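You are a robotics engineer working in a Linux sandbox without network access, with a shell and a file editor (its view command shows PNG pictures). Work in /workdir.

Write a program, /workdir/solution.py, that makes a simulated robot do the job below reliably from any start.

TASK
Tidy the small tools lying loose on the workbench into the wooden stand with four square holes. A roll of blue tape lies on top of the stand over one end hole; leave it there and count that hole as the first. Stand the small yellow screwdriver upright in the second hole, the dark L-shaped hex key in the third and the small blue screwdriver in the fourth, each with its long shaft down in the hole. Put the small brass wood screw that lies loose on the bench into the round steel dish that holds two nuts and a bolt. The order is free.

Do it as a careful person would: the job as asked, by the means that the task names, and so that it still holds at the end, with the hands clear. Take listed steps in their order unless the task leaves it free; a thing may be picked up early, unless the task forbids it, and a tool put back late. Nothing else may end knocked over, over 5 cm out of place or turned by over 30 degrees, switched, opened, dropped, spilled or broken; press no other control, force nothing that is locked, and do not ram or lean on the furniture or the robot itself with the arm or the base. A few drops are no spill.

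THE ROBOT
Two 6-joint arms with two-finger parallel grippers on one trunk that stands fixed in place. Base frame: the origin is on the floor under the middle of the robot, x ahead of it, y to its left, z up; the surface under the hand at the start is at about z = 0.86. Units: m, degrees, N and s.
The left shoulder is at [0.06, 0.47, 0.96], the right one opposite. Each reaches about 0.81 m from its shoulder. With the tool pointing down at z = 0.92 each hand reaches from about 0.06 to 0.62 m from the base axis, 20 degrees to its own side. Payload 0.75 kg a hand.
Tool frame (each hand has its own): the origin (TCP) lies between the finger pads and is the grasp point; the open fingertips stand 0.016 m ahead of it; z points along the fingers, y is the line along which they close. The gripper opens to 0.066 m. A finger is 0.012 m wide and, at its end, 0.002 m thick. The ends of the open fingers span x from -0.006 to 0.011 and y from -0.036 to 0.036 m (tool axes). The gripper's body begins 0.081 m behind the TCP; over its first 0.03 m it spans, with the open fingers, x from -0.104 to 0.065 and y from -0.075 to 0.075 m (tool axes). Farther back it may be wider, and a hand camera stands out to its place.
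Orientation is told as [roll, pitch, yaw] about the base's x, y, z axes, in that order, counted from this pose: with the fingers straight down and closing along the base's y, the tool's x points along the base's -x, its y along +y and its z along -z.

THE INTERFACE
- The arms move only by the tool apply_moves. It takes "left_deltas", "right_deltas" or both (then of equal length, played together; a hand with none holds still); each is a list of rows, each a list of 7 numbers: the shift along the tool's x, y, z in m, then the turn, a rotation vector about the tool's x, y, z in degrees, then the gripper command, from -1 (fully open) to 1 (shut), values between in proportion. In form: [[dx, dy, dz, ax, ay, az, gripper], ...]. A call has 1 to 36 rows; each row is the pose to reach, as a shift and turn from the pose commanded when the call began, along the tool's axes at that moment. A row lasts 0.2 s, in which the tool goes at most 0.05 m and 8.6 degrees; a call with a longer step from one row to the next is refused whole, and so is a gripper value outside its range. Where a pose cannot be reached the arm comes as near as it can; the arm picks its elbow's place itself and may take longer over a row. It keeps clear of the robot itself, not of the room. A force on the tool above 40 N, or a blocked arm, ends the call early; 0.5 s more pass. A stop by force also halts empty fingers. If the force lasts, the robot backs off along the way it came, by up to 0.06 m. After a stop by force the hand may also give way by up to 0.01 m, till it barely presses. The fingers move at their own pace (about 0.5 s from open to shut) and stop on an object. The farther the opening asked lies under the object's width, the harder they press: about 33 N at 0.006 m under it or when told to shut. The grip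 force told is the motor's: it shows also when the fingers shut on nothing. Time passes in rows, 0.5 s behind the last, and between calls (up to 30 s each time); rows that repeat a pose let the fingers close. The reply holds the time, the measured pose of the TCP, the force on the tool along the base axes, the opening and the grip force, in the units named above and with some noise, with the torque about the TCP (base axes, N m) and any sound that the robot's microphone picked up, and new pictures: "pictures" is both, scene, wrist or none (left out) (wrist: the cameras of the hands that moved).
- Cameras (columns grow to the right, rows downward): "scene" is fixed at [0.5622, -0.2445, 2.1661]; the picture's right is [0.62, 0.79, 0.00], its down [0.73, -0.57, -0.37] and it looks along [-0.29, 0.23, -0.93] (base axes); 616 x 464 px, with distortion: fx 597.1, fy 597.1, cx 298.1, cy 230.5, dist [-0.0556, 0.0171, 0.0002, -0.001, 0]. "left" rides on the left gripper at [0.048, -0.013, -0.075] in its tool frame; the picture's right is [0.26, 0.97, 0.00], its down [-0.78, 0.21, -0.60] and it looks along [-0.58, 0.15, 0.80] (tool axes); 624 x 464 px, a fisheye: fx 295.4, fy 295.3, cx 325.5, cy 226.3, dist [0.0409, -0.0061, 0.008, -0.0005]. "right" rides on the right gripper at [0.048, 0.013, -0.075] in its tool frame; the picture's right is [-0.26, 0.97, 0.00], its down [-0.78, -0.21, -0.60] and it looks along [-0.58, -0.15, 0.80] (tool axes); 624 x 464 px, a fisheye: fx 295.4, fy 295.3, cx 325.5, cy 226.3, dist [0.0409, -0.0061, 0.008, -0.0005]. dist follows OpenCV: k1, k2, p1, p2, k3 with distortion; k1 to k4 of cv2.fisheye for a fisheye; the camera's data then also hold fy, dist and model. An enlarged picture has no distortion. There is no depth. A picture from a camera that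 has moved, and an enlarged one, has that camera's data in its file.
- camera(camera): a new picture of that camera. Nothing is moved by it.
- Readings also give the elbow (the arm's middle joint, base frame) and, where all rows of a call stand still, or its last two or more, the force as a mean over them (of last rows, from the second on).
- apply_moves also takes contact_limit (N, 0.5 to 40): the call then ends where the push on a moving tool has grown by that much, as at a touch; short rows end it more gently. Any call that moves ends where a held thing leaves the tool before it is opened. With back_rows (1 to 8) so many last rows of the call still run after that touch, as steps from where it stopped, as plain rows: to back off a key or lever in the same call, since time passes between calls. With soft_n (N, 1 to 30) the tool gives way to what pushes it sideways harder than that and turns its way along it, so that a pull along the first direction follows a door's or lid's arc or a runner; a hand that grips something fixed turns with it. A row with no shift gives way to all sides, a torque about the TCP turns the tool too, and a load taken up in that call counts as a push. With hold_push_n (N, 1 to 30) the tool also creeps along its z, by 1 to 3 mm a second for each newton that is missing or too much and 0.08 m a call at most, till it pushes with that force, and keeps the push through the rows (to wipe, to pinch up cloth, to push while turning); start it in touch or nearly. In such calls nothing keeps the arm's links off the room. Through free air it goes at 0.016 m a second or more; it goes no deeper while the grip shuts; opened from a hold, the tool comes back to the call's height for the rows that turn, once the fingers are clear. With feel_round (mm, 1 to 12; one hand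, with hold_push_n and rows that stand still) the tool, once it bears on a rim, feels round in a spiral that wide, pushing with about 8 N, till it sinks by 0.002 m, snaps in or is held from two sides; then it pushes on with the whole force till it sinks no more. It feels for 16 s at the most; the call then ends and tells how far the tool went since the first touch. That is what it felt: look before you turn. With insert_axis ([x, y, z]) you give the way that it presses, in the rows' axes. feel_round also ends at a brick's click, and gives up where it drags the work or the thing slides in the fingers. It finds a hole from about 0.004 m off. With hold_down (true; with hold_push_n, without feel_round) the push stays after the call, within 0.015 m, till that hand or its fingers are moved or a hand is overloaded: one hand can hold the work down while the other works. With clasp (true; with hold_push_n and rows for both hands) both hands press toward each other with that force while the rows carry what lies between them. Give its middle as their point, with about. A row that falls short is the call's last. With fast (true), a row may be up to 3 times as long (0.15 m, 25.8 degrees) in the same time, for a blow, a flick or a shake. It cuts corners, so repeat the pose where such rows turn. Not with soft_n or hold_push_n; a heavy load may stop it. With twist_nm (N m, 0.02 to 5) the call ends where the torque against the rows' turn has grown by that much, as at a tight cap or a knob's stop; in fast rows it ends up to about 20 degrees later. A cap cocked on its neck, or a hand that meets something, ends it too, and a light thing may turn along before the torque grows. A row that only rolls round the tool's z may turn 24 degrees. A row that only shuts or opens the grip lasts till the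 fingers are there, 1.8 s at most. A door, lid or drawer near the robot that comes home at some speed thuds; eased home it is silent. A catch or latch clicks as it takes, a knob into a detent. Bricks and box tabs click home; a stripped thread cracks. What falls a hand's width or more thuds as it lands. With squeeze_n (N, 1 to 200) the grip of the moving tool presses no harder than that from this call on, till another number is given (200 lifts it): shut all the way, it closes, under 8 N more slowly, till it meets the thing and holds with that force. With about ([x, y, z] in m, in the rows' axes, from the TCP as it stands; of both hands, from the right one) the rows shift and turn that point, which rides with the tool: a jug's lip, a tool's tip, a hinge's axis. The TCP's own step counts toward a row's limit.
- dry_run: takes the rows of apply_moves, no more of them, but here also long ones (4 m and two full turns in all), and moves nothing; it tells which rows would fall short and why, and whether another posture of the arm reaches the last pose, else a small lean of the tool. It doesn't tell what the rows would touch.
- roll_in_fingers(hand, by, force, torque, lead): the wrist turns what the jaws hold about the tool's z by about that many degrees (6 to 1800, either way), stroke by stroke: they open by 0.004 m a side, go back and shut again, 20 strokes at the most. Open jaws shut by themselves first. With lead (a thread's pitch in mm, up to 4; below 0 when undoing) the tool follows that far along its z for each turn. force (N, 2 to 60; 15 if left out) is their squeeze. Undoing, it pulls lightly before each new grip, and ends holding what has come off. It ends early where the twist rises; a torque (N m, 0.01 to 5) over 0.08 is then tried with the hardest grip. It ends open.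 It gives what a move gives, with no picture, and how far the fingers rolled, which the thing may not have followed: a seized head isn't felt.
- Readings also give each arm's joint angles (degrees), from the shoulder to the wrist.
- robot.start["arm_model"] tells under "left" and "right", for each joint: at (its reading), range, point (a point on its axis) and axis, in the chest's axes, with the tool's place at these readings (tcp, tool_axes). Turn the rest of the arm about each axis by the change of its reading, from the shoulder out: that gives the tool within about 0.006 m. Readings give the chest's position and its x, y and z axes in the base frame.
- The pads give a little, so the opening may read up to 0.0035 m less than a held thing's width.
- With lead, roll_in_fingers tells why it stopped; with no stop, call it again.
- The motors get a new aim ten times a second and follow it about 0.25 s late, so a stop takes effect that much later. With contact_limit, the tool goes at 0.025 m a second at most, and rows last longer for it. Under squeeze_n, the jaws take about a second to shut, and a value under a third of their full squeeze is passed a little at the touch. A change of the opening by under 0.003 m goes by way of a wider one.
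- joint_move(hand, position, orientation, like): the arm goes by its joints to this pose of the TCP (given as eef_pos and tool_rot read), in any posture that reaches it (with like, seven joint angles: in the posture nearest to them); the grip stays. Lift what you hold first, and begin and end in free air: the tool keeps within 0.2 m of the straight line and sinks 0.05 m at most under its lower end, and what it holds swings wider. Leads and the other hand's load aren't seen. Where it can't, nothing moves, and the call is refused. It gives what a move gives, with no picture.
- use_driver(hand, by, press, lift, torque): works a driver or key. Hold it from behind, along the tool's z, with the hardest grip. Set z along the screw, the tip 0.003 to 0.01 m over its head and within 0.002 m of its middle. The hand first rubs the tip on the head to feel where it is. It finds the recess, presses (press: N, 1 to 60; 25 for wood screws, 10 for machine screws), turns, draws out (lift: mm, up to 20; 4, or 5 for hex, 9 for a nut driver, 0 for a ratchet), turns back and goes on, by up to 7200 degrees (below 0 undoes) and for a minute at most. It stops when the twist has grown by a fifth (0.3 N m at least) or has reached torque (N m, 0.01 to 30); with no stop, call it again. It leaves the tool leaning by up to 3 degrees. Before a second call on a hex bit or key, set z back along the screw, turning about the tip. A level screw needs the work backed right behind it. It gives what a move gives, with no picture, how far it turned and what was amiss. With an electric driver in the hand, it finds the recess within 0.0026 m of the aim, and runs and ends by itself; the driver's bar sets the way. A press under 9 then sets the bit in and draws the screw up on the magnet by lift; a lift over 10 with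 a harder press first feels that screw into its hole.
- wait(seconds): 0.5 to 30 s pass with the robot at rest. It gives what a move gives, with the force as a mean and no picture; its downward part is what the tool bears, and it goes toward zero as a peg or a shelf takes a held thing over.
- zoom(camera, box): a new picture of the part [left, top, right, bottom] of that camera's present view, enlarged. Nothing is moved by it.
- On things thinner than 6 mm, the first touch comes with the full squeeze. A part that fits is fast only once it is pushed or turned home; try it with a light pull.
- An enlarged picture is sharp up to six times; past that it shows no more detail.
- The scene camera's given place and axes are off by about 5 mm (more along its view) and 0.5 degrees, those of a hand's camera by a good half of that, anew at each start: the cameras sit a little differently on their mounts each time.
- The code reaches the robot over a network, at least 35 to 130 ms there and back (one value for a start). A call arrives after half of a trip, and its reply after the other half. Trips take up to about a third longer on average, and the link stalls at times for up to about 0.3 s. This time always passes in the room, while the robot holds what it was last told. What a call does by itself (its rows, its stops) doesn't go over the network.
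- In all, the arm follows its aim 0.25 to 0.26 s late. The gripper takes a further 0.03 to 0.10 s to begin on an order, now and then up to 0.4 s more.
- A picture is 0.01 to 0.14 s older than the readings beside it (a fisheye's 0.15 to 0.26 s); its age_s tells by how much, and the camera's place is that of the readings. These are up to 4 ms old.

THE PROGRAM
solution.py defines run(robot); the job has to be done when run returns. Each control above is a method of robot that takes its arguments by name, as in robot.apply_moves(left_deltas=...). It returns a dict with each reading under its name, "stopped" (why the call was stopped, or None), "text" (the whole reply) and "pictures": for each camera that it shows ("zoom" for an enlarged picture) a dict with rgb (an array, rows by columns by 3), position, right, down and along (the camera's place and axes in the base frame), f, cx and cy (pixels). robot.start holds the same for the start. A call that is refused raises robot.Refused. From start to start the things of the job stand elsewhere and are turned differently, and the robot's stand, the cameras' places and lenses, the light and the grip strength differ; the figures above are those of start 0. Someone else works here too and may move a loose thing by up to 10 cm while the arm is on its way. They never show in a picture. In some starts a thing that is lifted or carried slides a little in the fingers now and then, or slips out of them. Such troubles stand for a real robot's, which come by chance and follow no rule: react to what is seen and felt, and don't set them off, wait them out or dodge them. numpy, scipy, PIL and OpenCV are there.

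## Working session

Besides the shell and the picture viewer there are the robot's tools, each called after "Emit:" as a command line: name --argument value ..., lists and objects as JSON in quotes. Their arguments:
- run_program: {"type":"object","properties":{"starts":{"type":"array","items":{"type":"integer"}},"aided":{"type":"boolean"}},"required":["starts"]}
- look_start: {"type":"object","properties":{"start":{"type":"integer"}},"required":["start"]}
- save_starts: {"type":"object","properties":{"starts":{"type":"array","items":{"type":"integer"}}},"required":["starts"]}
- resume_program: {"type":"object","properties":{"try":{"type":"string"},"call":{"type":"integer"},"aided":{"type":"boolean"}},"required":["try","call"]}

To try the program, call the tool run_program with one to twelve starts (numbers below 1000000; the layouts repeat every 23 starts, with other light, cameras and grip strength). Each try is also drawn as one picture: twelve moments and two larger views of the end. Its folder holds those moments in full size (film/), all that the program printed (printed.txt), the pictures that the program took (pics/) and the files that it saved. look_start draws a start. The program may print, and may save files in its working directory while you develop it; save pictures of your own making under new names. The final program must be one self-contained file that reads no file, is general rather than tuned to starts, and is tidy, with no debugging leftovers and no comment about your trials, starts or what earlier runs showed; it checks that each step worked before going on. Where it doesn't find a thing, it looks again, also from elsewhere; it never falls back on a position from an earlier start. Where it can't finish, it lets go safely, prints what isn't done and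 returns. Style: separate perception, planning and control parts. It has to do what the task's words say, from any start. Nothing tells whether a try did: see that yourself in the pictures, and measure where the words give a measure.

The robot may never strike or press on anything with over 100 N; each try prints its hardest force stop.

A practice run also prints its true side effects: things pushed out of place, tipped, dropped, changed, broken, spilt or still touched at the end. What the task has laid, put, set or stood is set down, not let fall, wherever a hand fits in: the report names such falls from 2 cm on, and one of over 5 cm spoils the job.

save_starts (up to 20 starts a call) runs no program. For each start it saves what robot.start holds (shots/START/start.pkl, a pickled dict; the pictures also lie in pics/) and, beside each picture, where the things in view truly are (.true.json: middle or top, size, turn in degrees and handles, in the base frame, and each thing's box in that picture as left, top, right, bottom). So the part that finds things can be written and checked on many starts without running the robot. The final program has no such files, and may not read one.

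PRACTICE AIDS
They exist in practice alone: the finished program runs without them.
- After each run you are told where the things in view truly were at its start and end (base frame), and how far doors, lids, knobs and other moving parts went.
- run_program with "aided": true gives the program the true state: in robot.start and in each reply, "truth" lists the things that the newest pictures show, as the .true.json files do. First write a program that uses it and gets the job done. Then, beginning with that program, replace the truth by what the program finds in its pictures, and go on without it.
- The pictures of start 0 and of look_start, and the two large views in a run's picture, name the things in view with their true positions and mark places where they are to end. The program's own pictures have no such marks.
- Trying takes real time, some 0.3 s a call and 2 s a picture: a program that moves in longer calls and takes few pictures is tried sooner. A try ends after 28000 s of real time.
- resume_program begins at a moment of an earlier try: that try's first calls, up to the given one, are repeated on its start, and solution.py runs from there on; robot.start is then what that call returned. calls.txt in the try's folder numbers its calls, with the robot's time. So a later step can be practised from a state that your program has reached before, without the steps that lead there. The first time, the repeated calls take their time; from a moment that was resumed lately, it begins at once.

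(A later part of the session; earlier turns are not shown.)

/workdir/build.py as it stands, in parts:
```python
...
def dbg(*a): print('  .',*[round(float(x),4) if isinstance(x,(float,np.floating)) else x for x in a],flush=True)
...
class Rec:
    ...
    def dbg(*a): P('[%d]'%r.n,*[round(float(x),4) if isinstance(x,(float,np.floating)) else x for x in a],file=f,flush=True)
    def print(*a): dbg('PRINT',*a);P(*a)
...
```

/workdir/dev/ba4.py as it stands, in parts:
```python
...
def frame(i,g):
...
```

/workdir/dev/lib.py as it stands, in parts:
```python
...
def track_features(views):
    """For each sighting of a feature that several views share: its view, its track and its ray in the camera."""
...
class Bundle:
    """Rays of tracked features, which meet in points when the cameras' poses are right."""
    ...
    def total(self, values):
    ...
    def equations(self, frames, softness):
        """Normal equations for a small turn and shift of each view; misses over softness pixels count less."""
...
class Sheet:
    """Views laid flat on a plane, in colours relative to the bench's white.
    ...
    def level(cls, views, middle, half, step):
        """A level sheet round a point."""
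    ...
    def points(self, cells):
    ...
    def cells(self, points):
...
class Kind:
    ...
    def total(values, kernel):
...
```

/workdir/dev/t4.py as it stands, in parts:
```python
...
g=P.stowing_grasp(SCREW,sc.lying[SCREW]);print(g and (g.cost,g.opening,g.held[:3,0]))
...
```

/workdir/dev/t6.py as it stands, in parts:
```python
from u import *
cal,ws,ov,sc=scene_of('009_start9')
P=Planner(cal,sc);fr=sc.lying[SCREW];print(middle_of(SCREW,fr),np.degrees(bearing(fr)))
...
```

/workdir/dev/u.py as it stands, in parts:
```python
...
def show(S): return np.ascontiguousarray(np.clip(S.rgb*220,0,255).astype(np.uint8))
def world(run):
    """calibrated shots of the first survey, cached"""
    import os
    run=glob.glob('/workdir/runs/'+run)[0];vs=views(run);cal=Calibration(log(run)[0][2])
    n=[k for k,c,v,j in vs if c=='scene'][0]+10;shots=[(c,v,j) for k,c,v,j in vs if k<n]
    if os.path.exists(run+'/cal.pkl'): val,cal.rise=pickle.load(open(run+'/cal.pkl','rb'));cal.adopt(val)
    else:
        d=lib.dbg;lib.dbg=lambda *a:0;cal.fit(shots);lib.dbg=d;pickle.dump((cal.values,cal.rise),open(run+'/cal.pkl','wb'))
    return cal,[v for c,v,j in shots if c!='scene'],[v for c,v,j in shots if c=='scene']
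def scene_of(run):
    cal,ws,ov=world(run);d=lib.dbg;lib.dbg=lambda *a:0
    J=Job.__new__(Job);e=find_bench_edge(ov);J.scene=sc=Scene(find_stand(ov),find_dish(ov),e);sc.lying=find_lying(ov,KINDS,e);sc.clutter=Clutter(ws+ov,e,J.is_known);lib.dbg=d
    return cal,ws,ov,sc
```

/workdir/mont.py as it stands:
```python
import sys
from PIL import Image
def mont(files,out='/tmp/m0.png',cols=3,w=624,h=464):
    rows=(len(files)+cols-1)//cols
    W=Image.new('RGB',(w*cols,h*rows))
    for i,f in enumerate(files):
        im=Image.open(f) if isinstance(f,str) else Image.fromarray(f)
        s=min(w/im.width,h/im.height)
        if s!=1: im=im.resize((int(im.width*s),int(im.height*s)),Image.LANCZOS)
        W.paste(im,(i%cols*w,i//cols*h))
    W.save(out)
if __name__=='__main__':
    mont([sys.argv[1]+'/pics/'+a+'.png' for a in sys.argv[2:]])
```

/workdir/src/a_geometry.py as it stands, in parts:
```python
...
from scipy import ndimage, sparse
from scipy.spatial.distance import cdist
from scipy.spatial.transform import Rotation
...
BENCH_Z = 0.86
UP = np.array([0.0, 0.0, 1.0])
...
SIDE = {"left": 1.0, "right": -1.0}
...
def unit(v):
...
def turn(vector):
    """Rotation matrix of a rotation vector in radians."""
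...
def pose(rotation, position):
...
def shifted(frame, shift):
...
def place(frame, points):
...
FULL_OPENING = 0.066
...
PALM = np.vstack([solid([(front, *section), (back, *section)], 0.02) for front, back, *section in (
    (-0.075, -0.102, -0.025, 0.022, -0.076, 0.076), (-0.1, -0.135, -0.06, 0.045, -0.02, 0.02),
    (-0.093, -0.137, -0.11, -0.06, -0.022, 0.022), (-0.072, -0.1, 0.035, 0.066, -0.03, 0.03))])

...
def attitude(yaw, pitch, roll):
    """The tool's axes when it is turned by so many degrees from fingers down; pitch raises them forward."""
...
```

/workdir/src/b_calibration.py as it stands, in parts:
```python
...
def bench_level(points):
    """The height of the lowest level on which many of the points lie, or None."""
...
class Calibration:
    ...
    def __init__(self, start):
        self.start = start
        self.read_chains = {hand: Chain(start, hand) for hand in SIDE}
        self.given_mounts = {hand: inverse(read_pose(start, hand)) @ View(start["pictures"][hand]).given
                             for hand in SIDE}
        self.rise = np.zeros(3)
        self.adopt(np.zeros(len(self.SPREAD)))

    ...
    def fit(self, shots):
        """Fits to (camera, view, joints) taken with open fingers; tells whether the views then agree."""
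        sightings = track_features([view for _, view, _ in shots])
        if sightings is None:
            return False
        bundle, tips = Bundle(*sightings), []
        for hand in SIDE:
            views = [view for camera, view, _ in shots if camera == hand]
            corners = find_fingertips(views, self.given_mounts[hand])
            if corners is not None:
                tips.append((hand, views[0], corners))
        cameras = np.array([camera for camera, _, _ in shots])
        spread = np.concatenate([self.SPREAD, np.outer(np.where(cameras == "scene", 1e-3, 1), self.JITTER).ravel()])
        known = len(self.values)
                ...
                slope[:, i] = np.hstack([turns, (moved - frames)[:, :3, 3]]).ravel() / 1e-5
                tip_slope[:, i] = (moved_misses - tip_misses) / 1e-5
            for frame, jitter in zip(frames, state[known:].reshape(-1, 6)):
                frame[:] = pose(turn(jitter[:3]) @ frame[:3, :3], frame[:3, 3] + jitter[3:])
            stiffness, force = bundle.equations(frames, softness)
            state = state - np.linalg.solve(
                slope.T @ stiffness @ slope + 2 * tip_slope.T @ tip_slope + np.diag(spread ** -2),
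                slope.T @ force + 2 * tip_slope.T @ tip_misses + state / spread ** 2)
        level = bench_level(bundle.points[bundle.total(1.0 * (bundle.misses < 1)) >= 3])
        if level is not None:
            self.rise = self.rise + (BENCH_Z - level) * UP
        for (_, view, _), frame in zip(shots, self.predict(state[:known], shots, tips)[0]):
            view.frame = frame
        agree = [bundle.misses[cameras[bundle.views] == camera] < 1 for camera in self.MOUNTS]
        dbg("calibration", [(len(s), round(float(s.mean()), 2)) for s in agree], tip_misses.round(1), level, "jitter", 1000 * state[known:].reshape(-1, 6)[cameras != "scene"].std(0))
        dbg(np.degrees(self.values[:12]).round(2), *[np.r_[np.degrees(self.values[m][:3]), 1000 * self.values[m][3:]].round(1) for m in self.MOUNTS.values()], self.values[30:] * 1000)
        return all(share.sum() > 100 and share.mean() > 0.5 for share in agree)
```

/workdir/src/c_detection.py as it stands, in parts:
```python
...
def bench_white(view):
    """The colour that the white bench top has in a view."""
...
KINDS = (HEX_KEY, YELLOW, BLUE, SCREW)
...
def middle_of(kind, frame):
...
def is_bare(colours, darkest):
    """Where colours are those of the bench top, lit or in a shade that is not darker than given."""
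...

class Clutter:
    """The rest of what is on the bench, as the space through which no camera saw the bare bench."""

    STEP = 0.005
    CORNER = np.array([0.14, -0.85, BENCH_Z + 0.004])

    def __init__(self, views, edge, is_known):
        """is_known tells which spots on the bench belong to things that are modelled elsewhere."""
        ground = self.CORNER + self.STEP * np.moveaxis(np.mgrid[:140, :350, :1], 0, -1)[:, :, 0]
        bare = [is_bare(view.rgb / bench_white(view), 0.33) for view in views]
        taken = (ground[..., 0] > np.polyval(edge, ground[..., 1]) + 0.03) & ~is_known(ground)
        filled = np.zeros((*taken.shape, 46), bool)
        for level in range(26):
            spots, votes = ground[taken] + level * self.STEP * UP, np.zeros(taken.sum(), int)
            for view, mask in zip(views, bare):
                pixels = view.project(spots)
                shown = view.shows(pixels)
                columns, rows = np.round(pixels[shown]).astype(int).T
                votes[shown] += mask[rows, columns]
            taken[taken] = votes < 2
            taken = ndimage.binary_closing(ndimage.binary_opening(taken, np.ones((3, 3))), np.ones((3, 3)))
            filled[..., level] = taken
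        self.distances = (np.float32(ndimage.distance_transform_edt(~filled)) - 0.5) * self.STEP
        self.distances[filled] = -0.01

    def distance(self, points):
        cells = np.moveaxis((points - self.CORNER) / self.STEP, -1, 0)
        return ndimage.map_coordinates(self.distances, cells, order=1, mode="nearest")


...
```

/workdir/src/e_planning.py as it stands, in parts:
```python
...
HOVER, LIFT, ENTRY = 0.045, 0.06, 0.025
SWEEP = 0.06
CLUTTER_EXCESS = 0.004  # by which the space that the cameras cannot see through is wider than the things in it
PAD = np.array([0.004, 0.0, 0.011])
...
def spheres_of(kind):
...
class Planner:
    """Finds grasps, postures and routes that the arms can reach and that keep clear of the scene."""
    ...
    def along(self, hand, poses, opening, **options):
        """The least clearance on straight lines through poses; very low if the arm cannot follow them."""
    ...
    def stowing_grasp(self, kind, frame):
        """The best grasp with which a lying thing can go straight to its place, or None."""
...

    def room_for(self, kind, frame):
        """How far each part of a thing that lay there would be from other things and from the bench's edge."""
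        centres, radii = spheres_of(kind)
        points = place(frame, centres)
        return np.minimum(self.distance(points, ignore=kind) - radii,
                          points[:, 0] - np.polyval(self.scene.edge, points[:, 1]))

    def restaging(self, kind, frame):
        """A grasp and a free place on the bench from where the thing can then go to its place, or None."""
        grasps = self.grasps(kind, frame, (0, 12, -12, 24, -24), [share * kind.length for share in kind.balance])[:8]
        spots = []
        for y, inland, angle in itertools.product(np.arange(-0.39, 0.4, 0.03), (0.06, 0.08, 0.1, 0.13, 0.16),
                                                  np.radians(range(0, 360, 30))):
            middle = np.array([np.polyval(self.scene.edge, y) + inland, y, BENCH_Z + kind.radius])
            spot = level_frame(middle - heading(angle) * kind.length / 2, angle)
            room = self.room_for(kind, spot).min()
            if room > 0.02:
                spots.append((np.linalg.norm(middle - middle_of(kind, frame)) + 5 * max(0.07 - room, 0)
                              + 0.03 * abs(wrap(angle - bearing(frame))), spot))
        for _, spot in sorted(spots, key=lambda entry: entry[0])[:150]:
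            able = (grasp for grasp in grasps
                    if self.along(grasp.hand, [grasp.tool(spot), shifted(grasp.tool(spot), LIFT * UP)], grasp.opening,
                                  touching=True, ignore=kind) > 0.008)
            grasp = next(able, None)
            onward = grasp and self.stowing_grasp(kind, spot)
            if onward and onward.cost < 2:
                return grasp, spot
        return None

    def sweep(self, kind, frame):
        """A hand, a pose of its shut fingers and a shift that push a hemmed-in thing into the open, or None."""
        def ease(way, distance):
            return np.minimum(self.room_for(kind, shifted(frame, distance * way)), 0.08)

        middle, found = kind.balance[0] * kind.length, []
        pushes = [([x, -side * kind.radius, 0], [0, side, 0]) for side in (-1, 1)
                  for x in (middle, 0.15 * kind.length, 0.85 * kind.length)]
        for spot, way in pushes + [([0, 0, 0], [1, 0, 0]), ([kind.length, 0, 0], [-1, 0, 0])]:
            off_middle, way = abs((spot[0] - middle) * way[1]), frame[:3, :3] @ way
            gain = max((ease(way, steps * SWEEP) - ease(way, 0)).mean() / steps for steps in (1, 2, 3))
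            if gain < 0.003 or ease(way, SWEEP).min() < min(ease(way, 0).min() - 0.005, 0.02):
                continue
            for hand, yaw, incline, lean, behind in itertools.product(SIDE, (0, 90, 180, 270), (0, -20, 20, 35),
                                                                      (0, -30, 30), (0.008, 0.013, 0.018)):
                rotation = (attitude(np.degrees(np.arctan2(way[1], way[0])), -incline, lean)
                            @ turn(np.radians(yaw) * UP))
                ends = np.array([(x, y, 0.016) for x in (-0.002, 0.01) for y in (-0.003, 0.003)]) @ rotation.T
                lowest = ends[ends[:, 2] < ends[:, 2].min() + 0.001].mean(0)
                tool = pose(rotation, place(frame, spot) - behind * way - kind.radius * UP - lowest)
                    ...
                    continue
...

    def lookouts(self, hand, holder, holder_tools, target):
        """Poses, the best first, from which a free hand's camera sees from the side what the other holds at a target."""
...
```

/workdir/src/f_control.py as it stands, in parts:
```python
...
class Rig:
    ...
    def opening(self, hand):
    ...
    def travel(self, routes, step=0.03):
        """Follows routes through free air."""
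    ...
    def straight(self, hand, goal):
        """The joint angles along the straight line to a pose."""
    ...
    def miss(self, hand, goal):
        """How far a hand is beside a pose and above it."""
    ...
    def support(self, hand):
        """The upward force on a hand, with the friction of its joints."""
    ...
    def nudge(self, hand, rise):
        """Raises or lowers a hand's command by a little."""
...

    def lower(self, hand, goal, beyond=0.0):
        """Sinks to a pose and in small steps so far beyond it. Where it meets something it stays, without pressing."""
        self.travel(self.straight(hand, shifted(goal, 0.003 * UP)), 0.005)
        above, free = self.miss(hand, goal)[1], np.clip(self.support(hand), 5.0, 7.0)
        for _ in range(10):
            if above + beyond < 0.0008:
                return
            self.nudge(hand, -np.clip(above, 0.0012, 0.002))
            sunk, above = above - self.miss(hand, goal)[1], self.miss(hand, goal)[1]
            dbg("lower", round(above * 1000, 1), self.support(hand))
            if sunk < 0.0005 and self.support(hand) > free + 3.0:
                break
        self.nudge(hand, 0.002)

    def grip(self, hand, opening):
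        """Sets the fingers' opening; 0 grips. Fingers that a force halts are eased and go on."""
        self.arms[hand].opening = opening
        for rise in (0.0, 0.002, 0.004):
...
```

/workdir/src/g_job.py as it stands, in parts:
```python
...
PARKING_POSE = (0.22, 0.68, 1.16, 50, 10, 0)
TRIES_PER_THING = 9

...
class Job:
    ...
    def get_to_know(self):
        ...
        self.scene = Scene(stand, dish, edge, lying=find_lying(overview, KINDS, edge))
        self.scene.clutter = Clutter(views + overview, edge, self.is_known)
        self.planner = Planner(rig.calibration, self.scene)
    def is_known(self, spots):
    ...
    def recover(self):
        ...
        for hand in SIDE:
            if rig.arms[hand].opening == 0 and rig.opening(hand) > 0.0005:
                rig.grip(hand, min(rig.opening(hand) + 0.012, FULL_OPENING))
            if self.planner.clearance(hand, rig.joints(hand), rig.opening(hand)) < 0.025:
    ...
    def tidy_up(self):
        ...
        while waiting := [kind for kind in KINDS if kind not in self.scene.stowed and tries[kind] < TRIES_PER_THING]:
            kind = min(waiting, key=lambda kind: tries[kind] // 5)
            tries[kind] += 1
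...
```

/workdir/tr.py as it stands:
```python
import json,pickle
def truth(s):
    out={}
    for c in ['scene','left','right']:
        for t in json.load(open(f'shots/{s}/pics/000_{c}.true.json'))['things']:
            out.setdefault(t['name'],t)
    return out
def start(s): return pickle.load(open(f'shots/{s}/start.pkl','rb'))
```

View /tmp/m0.png

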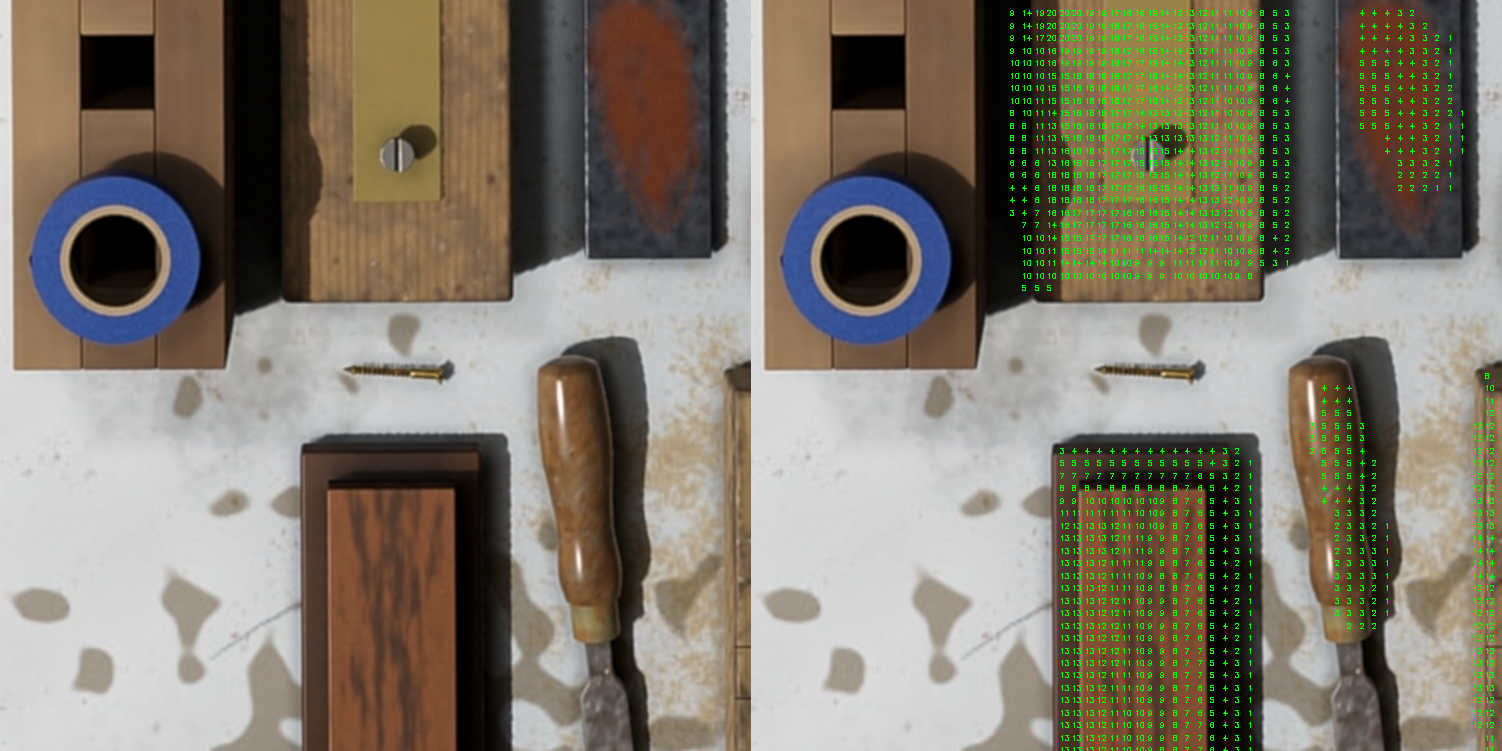

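```bash
cd /workdir && cat > dev/t7.py <<'E'
from u import *
ims=[]
for run in ('009_start9','009_start4'):
    cal,ws,ov,sc=scene_of(run)
    t=time.time()
    vs=ws+ov;B=Bundle(*track_features(vs));fr=np.array([v.frame for v in vs])
    for s in (5,2,1): B.equations(fr,s)
    good=B.total(1.0*(B.misses<1.5))>=2
    good&=B.total(1.0*(B.misses<1.5))>=0.7*B.total(np.ones(len(B.misses)))
    pts=B.points[good];n=B.total(1.0*(B.misses<1.5))[good];print(len(pts),time.time()-t)
    S=Sheet.level(ov,[.55,.05,.9],(.2,.45),.0006);im=show(S)
    for p,k in zip(pts,n):
        c=S.cells(p).astype(int)
        if p[2]>.868 and abs(c).max()<3000: cv2.putText(im,str(int(1000*(p[2]-.86))),(c[0]-4,c[1]+3),0,.3,(0,255,0) if k>2 else (255,255,0))
    ims.append(im)
mont(ims,cols=2,w=668,h=1501)
E
python dev/t7.py
```

```text
1896 9.96811580657959
1846 10.130445957183838
```

View /tmp/m0.png

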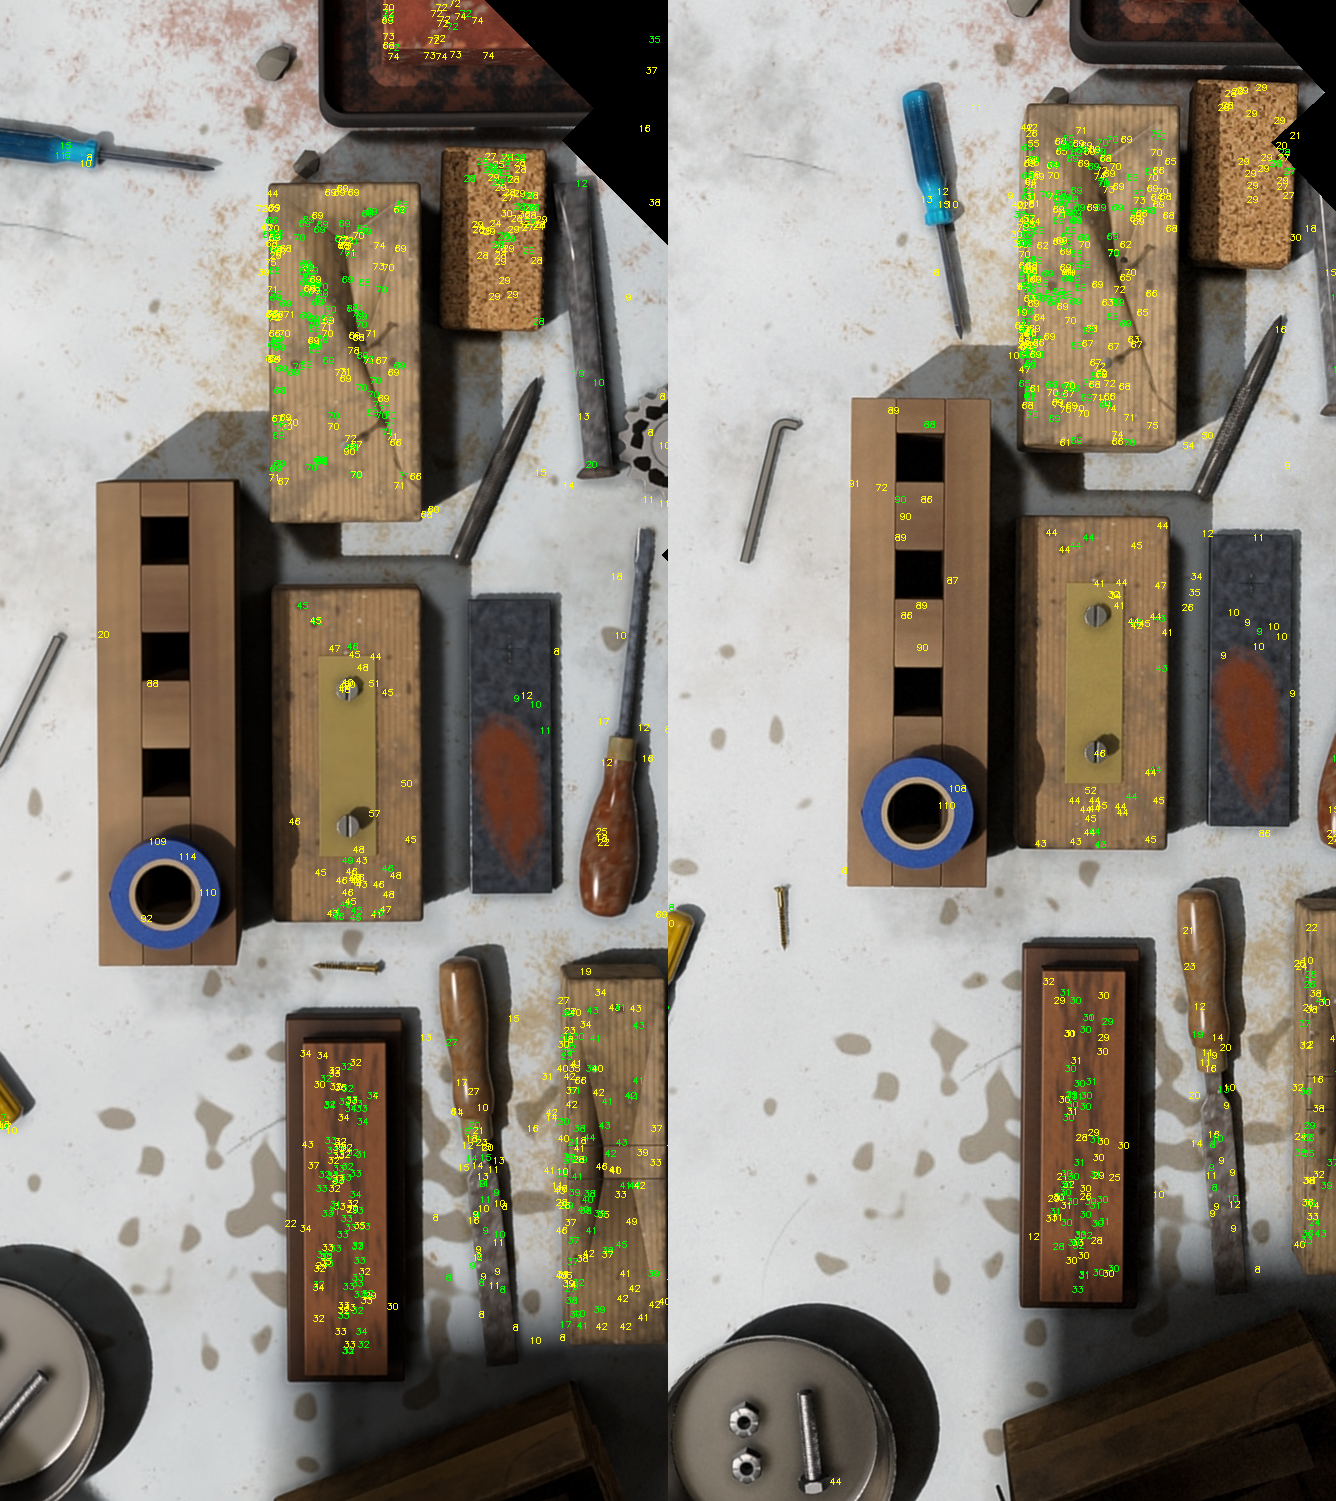

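```bash
cd /workdir && cat > dev/ed.py <<'E'
def ed(p,*pairs):
    p='/workdir/src/'+p;s=open(p).read()
    for a,b in zip(pairs[::2],pairs[1::2]):
        if isinstance(a,tuple):
            i=s.index(a[0]);j=s.index(a[1],i) if a[1] else len(s);s=s[:i]+b+s[j:]
        else:
            assert s.count(a)==1,(s.count(a),a);s=s.replace(a,b)
    open(p,'w').write(s)
E
python - <<'E'
import sys;sys.path.insert(0,'dev')
from ed import ed
ed('a_geometry.py','''    (-0.075, -0.102, -0.025, 0.022, -0.076, 0.076), (-0.1, -0.135, -0.06, 0.045, -0.02, 0.02),
    (-0.093, -0.137, -0.11, -0.06, -0.022, 0.022), (-0.072, -0.1, 0.035, 0.066, -0.03, 0.03))])''',
'''    (-0.083, -0.102, -0.025, 0.022, -0.073, 0.073), (-0.1, -0.135, -0.06, 0.045, -0.02, 0.02),
    (-0.096, -0.137, -0.107, -0.06, -0.02, 0.02), (-0.075, -0.1, 0.035, 0.063, -0.03, 0.03))])''')
ed('b_calibration.py','''        self.rise = np.zeros(3)
''','''        self.rise, self.landmarks = np.zeros(3), np.zeros((0, 3))
''',
'''        level = bench_level(bundle.points[bundle.total(1.0 * (bundle.misses < 1)) >= 3])
        if level is not None:
            self.rise = self.rise + (BENCH_Z - level) * UP
''','''        sightings = bundle.total(1.0 * (bundle.misses < 1))
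        level = bench_level(bundle.points[sightings >= 3]) or BENCH_Z
        self.rise = self.rise + (BENCH_Z - level) * UP
        self.landmarks = bundle.points[sightings >= 2] + (BENCH_Z - level) * UP
''',
'''        sightings = track_features([view for _, view, _ in shots])
        if sightings is None:
            return False
        bundle, tips = Bundle(*sightings), []''','''        tracks = track_features([view for _, view, _ in shots])
        if tracks is None:
            return False
        bundle, tips = Bundle(*tracks), []''')
ed('c_detection.py',('class Clutter:','        filled = np.zeros'),'''class Clutter:
    """The rest of what is on the bench, as the space through which no camera saw the bare bench.

    That space ends a little above the landmarks, where there are enough of them.
    """

    STEP = 0.005
    CORNER = np.array([0.14, -0.85, BENCH_Z + 0.004])

    def __init__(self, views, landmarks, edge, is_known):
        """is_known tells which spots belong to things that are modelled elsewhere."""
        ground = self.CORNER + self.STEP * np.moveaxis(np.mgrid[:140, :350, :1], 0, -1)[:, :, 0]
        bare = [is_bare(view.rgb / bench_white(view), 0.33) for view in views]
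        taken = (ground[..., 0] > np.polyval(edge, ground[..., 1]) + 0.03) & ~is_known(ground)
        landmarks = landmarks[(landmarks[:, 2] > BENCH_Z + 0.02) & ~is_known(landmarks)]
        tops = np.full(taken.shape, np.inf)
        tops[taken] = [np.percentile(landmarks[near, 2], 80) + 0.022 if len(near) > 3 else np.inf
                       for near in KDTree(landmarks[:, :2]).query_ball_point(ground[taken][:, :2], 0.055)]
''',
'''            taken[taken] = votes < 2
''','''            taken[taken] = (votes < 2) & (spots[:, 2] < tops[taken])
''')
ed('a_geometry.py','from scipy.spatial.distance import cdist','from scipy.spatial import KDTree\nfrom scipy.spatial.distance import cdist')
ed('e_planning.py','SWEEP = 0.06\n','',
('    def room_for(','    def restaging('),'''    def room_for(self, kind, frame):
        """How much room each part of a thing that lay there would have. The bench's edge hems it in less than things."""
        centres, radii = spheres_of(kind)
        points = place(frame, centres)
        return np.minimum(self.distance(points, ignore=kind) - radii,
                          2.5 * (points[:, 0] - np.polyval(self.scene.edge, points[:, 1]) - 0.008))

''',
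('    def sweep(','    def lookouts('),'''    def pushes(self, kind, frame):
        """Ways to push a thing toward the open, each as its worth, the point to push at and the shift."""
        def ease(shift):
            return np.minimum(self.room_for(kind, shifted(frame, shift)), 0.08)

        middle = kind.balance[0] * kind.length
        sideways = [([x, -side * kind.radius, 0], [0, side, 0]) for side in (-1, 1)
                    for x in (middle, 0.15 * kind.length, 0.85 * kind.length)]
        for spot, way in sideways + [([0, 0, 0], [1, 0, 0]), ([kind.length, 0, 0], [-1, 0, 0])]:
            shifts = [shift for shift in np.outer([0.025, 0.04, 0.06], frame[:3, :3] @ way)
                      if ease(shift).min() > min(ease(0).min() - 0.005, 0.02)]
            gains = [max((ease(steps * shift) - ease(0)).mean() / steps ** 2 for steps in (1, 2, 3, 4))
                     for shift in shifts]
            if max(gains, default=0) > 0.001:
                yield max(gains) - 0.3 * abs((spot[0] - middle) * way[1]), place(frame, spot), shifts[np.argmax(gains)]

    def sweep(self, kind, frame):
        """A hand, a pose of its shut fingers and a shift that push a hemmed-in thing into the open, or None."""
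        found = []
        for (worth, spot, shift), hand, yaw, incline, lean, behind in itertools.product(
                self.pushes(kind, frame), SIDE, (0, 90, 180, 270), (0, -20, 20, 35), (0, -30, 30), (0.008, 0.013, 0.018)):
            rotation = attitude(np.degrees(np.arctan2(shift[1], shift[0])), -incline, lean) @ turn(np.radians(yaw) * UP)
            ends = np.array([(x, y, 0.016) for x in (-0.002, 0.01) for y in (-0.003, 0.003)]) @ rotation.T
            lowest = ends[ends[:, 2] < ends[:, 2].min() + 0.001].mean(0)
            tool = pose(rotation, spot - behind * unit(shift) - kind.radius * UP - lowest)
            if self.along(hand, [tool], 0.0, touching=True) < 0.0005:
                continue
            stroke = shift + (behind - 0.004) * unit(shift)
            poses = [shifted(tool, -HOVER * rotation[:, 2]), tool, shifted(tool, stroke), shifted(tool, stroke + HOVER * UP)]
            room = self.along(hand, poses, 0.0, touching=True, ignore=kind)
            if room > 0.002:
                cost = 2 * max(0.01 - room, 0) - worth - 0.5 * behind + 0.0002 * (abs(incline) + abs(lean))
                found.append((cost, hand, tool, stroke))
        return min(found, key=lambda entry: entry[0])[1:] if found else None

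''')
ed('f_control.py',('    def lower(','    def grip('),'''    def lower(self, hand, goal, beyond=0.0):
        """Sinks to a pose and in small steps so far beyond it. Where it meets something it stays, without pressing."""
        self.travel(self.straight(hand, shifted(goal, 0.005 * UP)), 0.005)
        above, pressing = self.miss(hand, goal)[1], np.clip(self.support(hand), 5.0, 7.0) + 3.0
        for _ in range(12):
            if above + beyond < 0.0008:
                break
            self.nudge(hand, -np.clip(above, 0.0012, 0.002))
            sunk, above = above - self.miss(hand, goal)[1], self.miss(hand, goal)[1]
            dbg("lower", round(above * 1000, 1), self.support(hand))
            if sunk < 0.0005 and self.support(hand) > pressing:
                break
        for _ in range(4):
            if self.support(hand) > pressing - 0.5:
                self.nudge(hand, 0.0015)

''')
ed('g_job.py','TRIES_PER_THING = 9','TRIES_PER_THING = 12',
'Clutter(views + overview, edge, self.is_known)','Clutter(views + overview, rig.calibration.landmarks, edge, self.is_known)',
'''            if rig.arms[hand].opening == 0 and rig.opening(hand) > 0.0005:
                rig.grip(hand, min(rig.opening(hand) + 0.012, FULL_OPENING))''','''            if rig.arms[hand].opening == 0:
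                rig.grip(hand, min(rig.opening(hand) + 0.008, FULL_OPENING))''',
'tries[kind] // 5','tries[kind] // 4')
s=open('dev/u.py').read()
s=s.replace("val,cal.rise=pickle","val,cal.rise,cal.landmarks=pickle").replace("(cal.values,cal.rise)","(cal.values,cal.rise,cal.landmarks)").replace("Clutter(ws+ov,e","Clutter(ws+ov,cal.landmarks,e")
open('dev/u.py','w').write(s)
E
rm -f runs/*/cal.pkl; python build.py dev; cat > dev/t8.py <<'E'
from u import *
for run in sys.argv[1:]:
    cal,ws,ov,sc=scene_of(run);P=Planner(cal,sc);print(run)
    for kind in KINDS:
        t=time.time();fr=sc.lying[kind]
        if g:=P.stowing_grasp(kind,fr): print(' ',kind.name,'grasp',g.hand,round(g.cost,1),g.held[:3,0],g.opening,end=' ')
        elif r:=P.restaging(kind,fr): g=r[0];print(' ',kind.name,'restage',g.hand,round(g.cost,1),g.held[:3,0],g.opening,g.grip,middle_of(kind,r[1]),end=' ')
        elif s:=P.sweep(kind,fr): print(' ',kind.name,'sweep',s[0],s[1][:3,2],s[2],end=' ')
        else: print(' ',kind.name,'NONE',end=' ')
        print(round(time.time()-t,1));sc.lying.pop(kind);sc.stowed.add(kind)
E
python dev/t8.py 009_start9 008_start9 009_start4 008_start4; cat dev/t4.py
```

```text
009_start9
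  hex key grasp left 1.7 [-0.839  0.     0.545] 0.024 0.1
  yellow screwdriver grasp left 0.0 [-0.866  0.     0.5  ] 0.04 0.2
  blue screwdriver grasp right 1.2 [-0.866  0.     0.5  ] 0.04 0.1
  brass screw grasp left 6.0 [-1.  0.  0.] 0.014 0.1
008_start9
  hex key grasp left 1.7 [-0.839  0.     0.545] 0.024 0.1
  yellow screwdriver grasp left 0.0 [-0.866  0.     0.5  ] 0.04 0.2
  blue screwdriver grasp right 1.2 [-0.866  0.     0.5  ] 0.04 0.1
  brass screw grasp left 5.7 [-1.  0.  0.] 0.014 0.1
009_start4
  hex key restage right 3.2 [-1.  0.  0.] 0.024 0.04185 [ 0.377 -0.12   0.863] 0.5
  yellow screwdriver grasp left 0.8 [0.866 0.    0.5  ] 0.04 0.2
  blue screwdriver grasp right 0.0 [-0.866  0.     0.5  ] 0.04 0.2
  brass screw grasp left 1.0 [-0.985  0.    -0.174] 0.024 0.1
008_start4
  hex key restage right 3.2 [-1.  0.  0.] 0.024 0.04185 [ 0.377 -0.12   0.863] 0.5
  yellow screwdriver grasp left 0.8 [-0.866  0.     0.5  ] 0.04 0.2
  blue screwdriver grasp right 0.0 [-0.866  0.     0.5  ] 0.04 0.2
  brass screw grasp left 1.0 [-0.985  0.    -0.174] 0.024 0.1
from u import *
t=time.time();cal,ws,ov,sc=scene_of('008_start9');P=Planner(cal,sc);print(time.time()-t)
g=P.stowing_grasp(SCREW,sc.lying[SCREW]);print(g and (g.cost,g.opening,g.held[:3,0]))
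for k in (HEX_KEY,BLUE,SCREW):
  for d in (.001,.01,.02,.035):
    sc.lying={k:level_frame([sc.stand[0,3]-.04-k.radius-d,.05,BENCH_Z+k.radius],-np.pi/2)};f=sc.lying[k];t=time.time()
    a=P.stowing_grasp(k,f);b=P.restaging(k,f);c=P.sweep(k,f);print(k.name,d,bool(a),bool(b),c and (c[0],c[1][:3,2],c[1][:3,1],c[2]),round(time.time()-t))
```

```bash
cd /workdir && python dev/t4.py
```

```text
19.37813425064087
(np.float64(5.67256144546957), 0.014, array([-1.,  0.,  0.]))
hex key 0.001 False False None 1
hex key 0.01 False False ('left', array([ 0.5  ,  0.   , -0.866]), array([-0.866, -0.   , -0.5  ]), array([ 0.   , -0.074,  0.   ])) 1
hex key 0.02 False False ('left', array([ 0.342,  0.   , -0.94 ]), array([0.94 , 0.   , 0.342]), array([-0.064, -0.   ,  0.   ])) 1
hex key 0.035 False False ('left', array([ 0.342,  0.   , -0.94 ]), array([-0.94 , -0.   , -0.342]), array([-0.069, -0.   ,  0.   ])) 2
blue screwdriver 0.001 False False None 1
blue screwdriver 0.01 False False ('left', array([ 0.5  ,  0.   , -0.866]), array([-0.866, -0.   , -0.5  ]), array([ 0.   , -0.074,  0.   ])) 1
blue screwdriver 0.02 False False ('left', array([ 0.5  ,  0.   , -0.866]), array([0.866, 0.   , 0.5  ]), array([ 0.   , -0.074,  0.   ])) 1
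blue screwdriver 0.035 True True ('left', array([ 0.342,  0.   , -0.94 ]), array([-0.94 , -0.   , -0.342]), array([-0.069, -0.   ,  0.   ])) 3
brass screw 0.001 False False None 1
brass screw 0.01 False False ('left', array([ 0.5  ,  0.   , -0.866]), array([-0.866, -0.   , -0.5  ]), array([-0.   ,  0.074,  0.   ])) 1
brass screw 0.02 False False ('left', array([ 0.342,  0.   , -0.94 ]), array([0.94 , 0.   , 0.342]), array([-0.064, -0.   ,  0.   ])) 1
brass screw 0.035 False False ('left', array([ 0.342,  0.   , -0.94 ]), array([-0.94 , -0.   , -0.342]), array([-0.069, -0.   ,  0.   ])) 2
```

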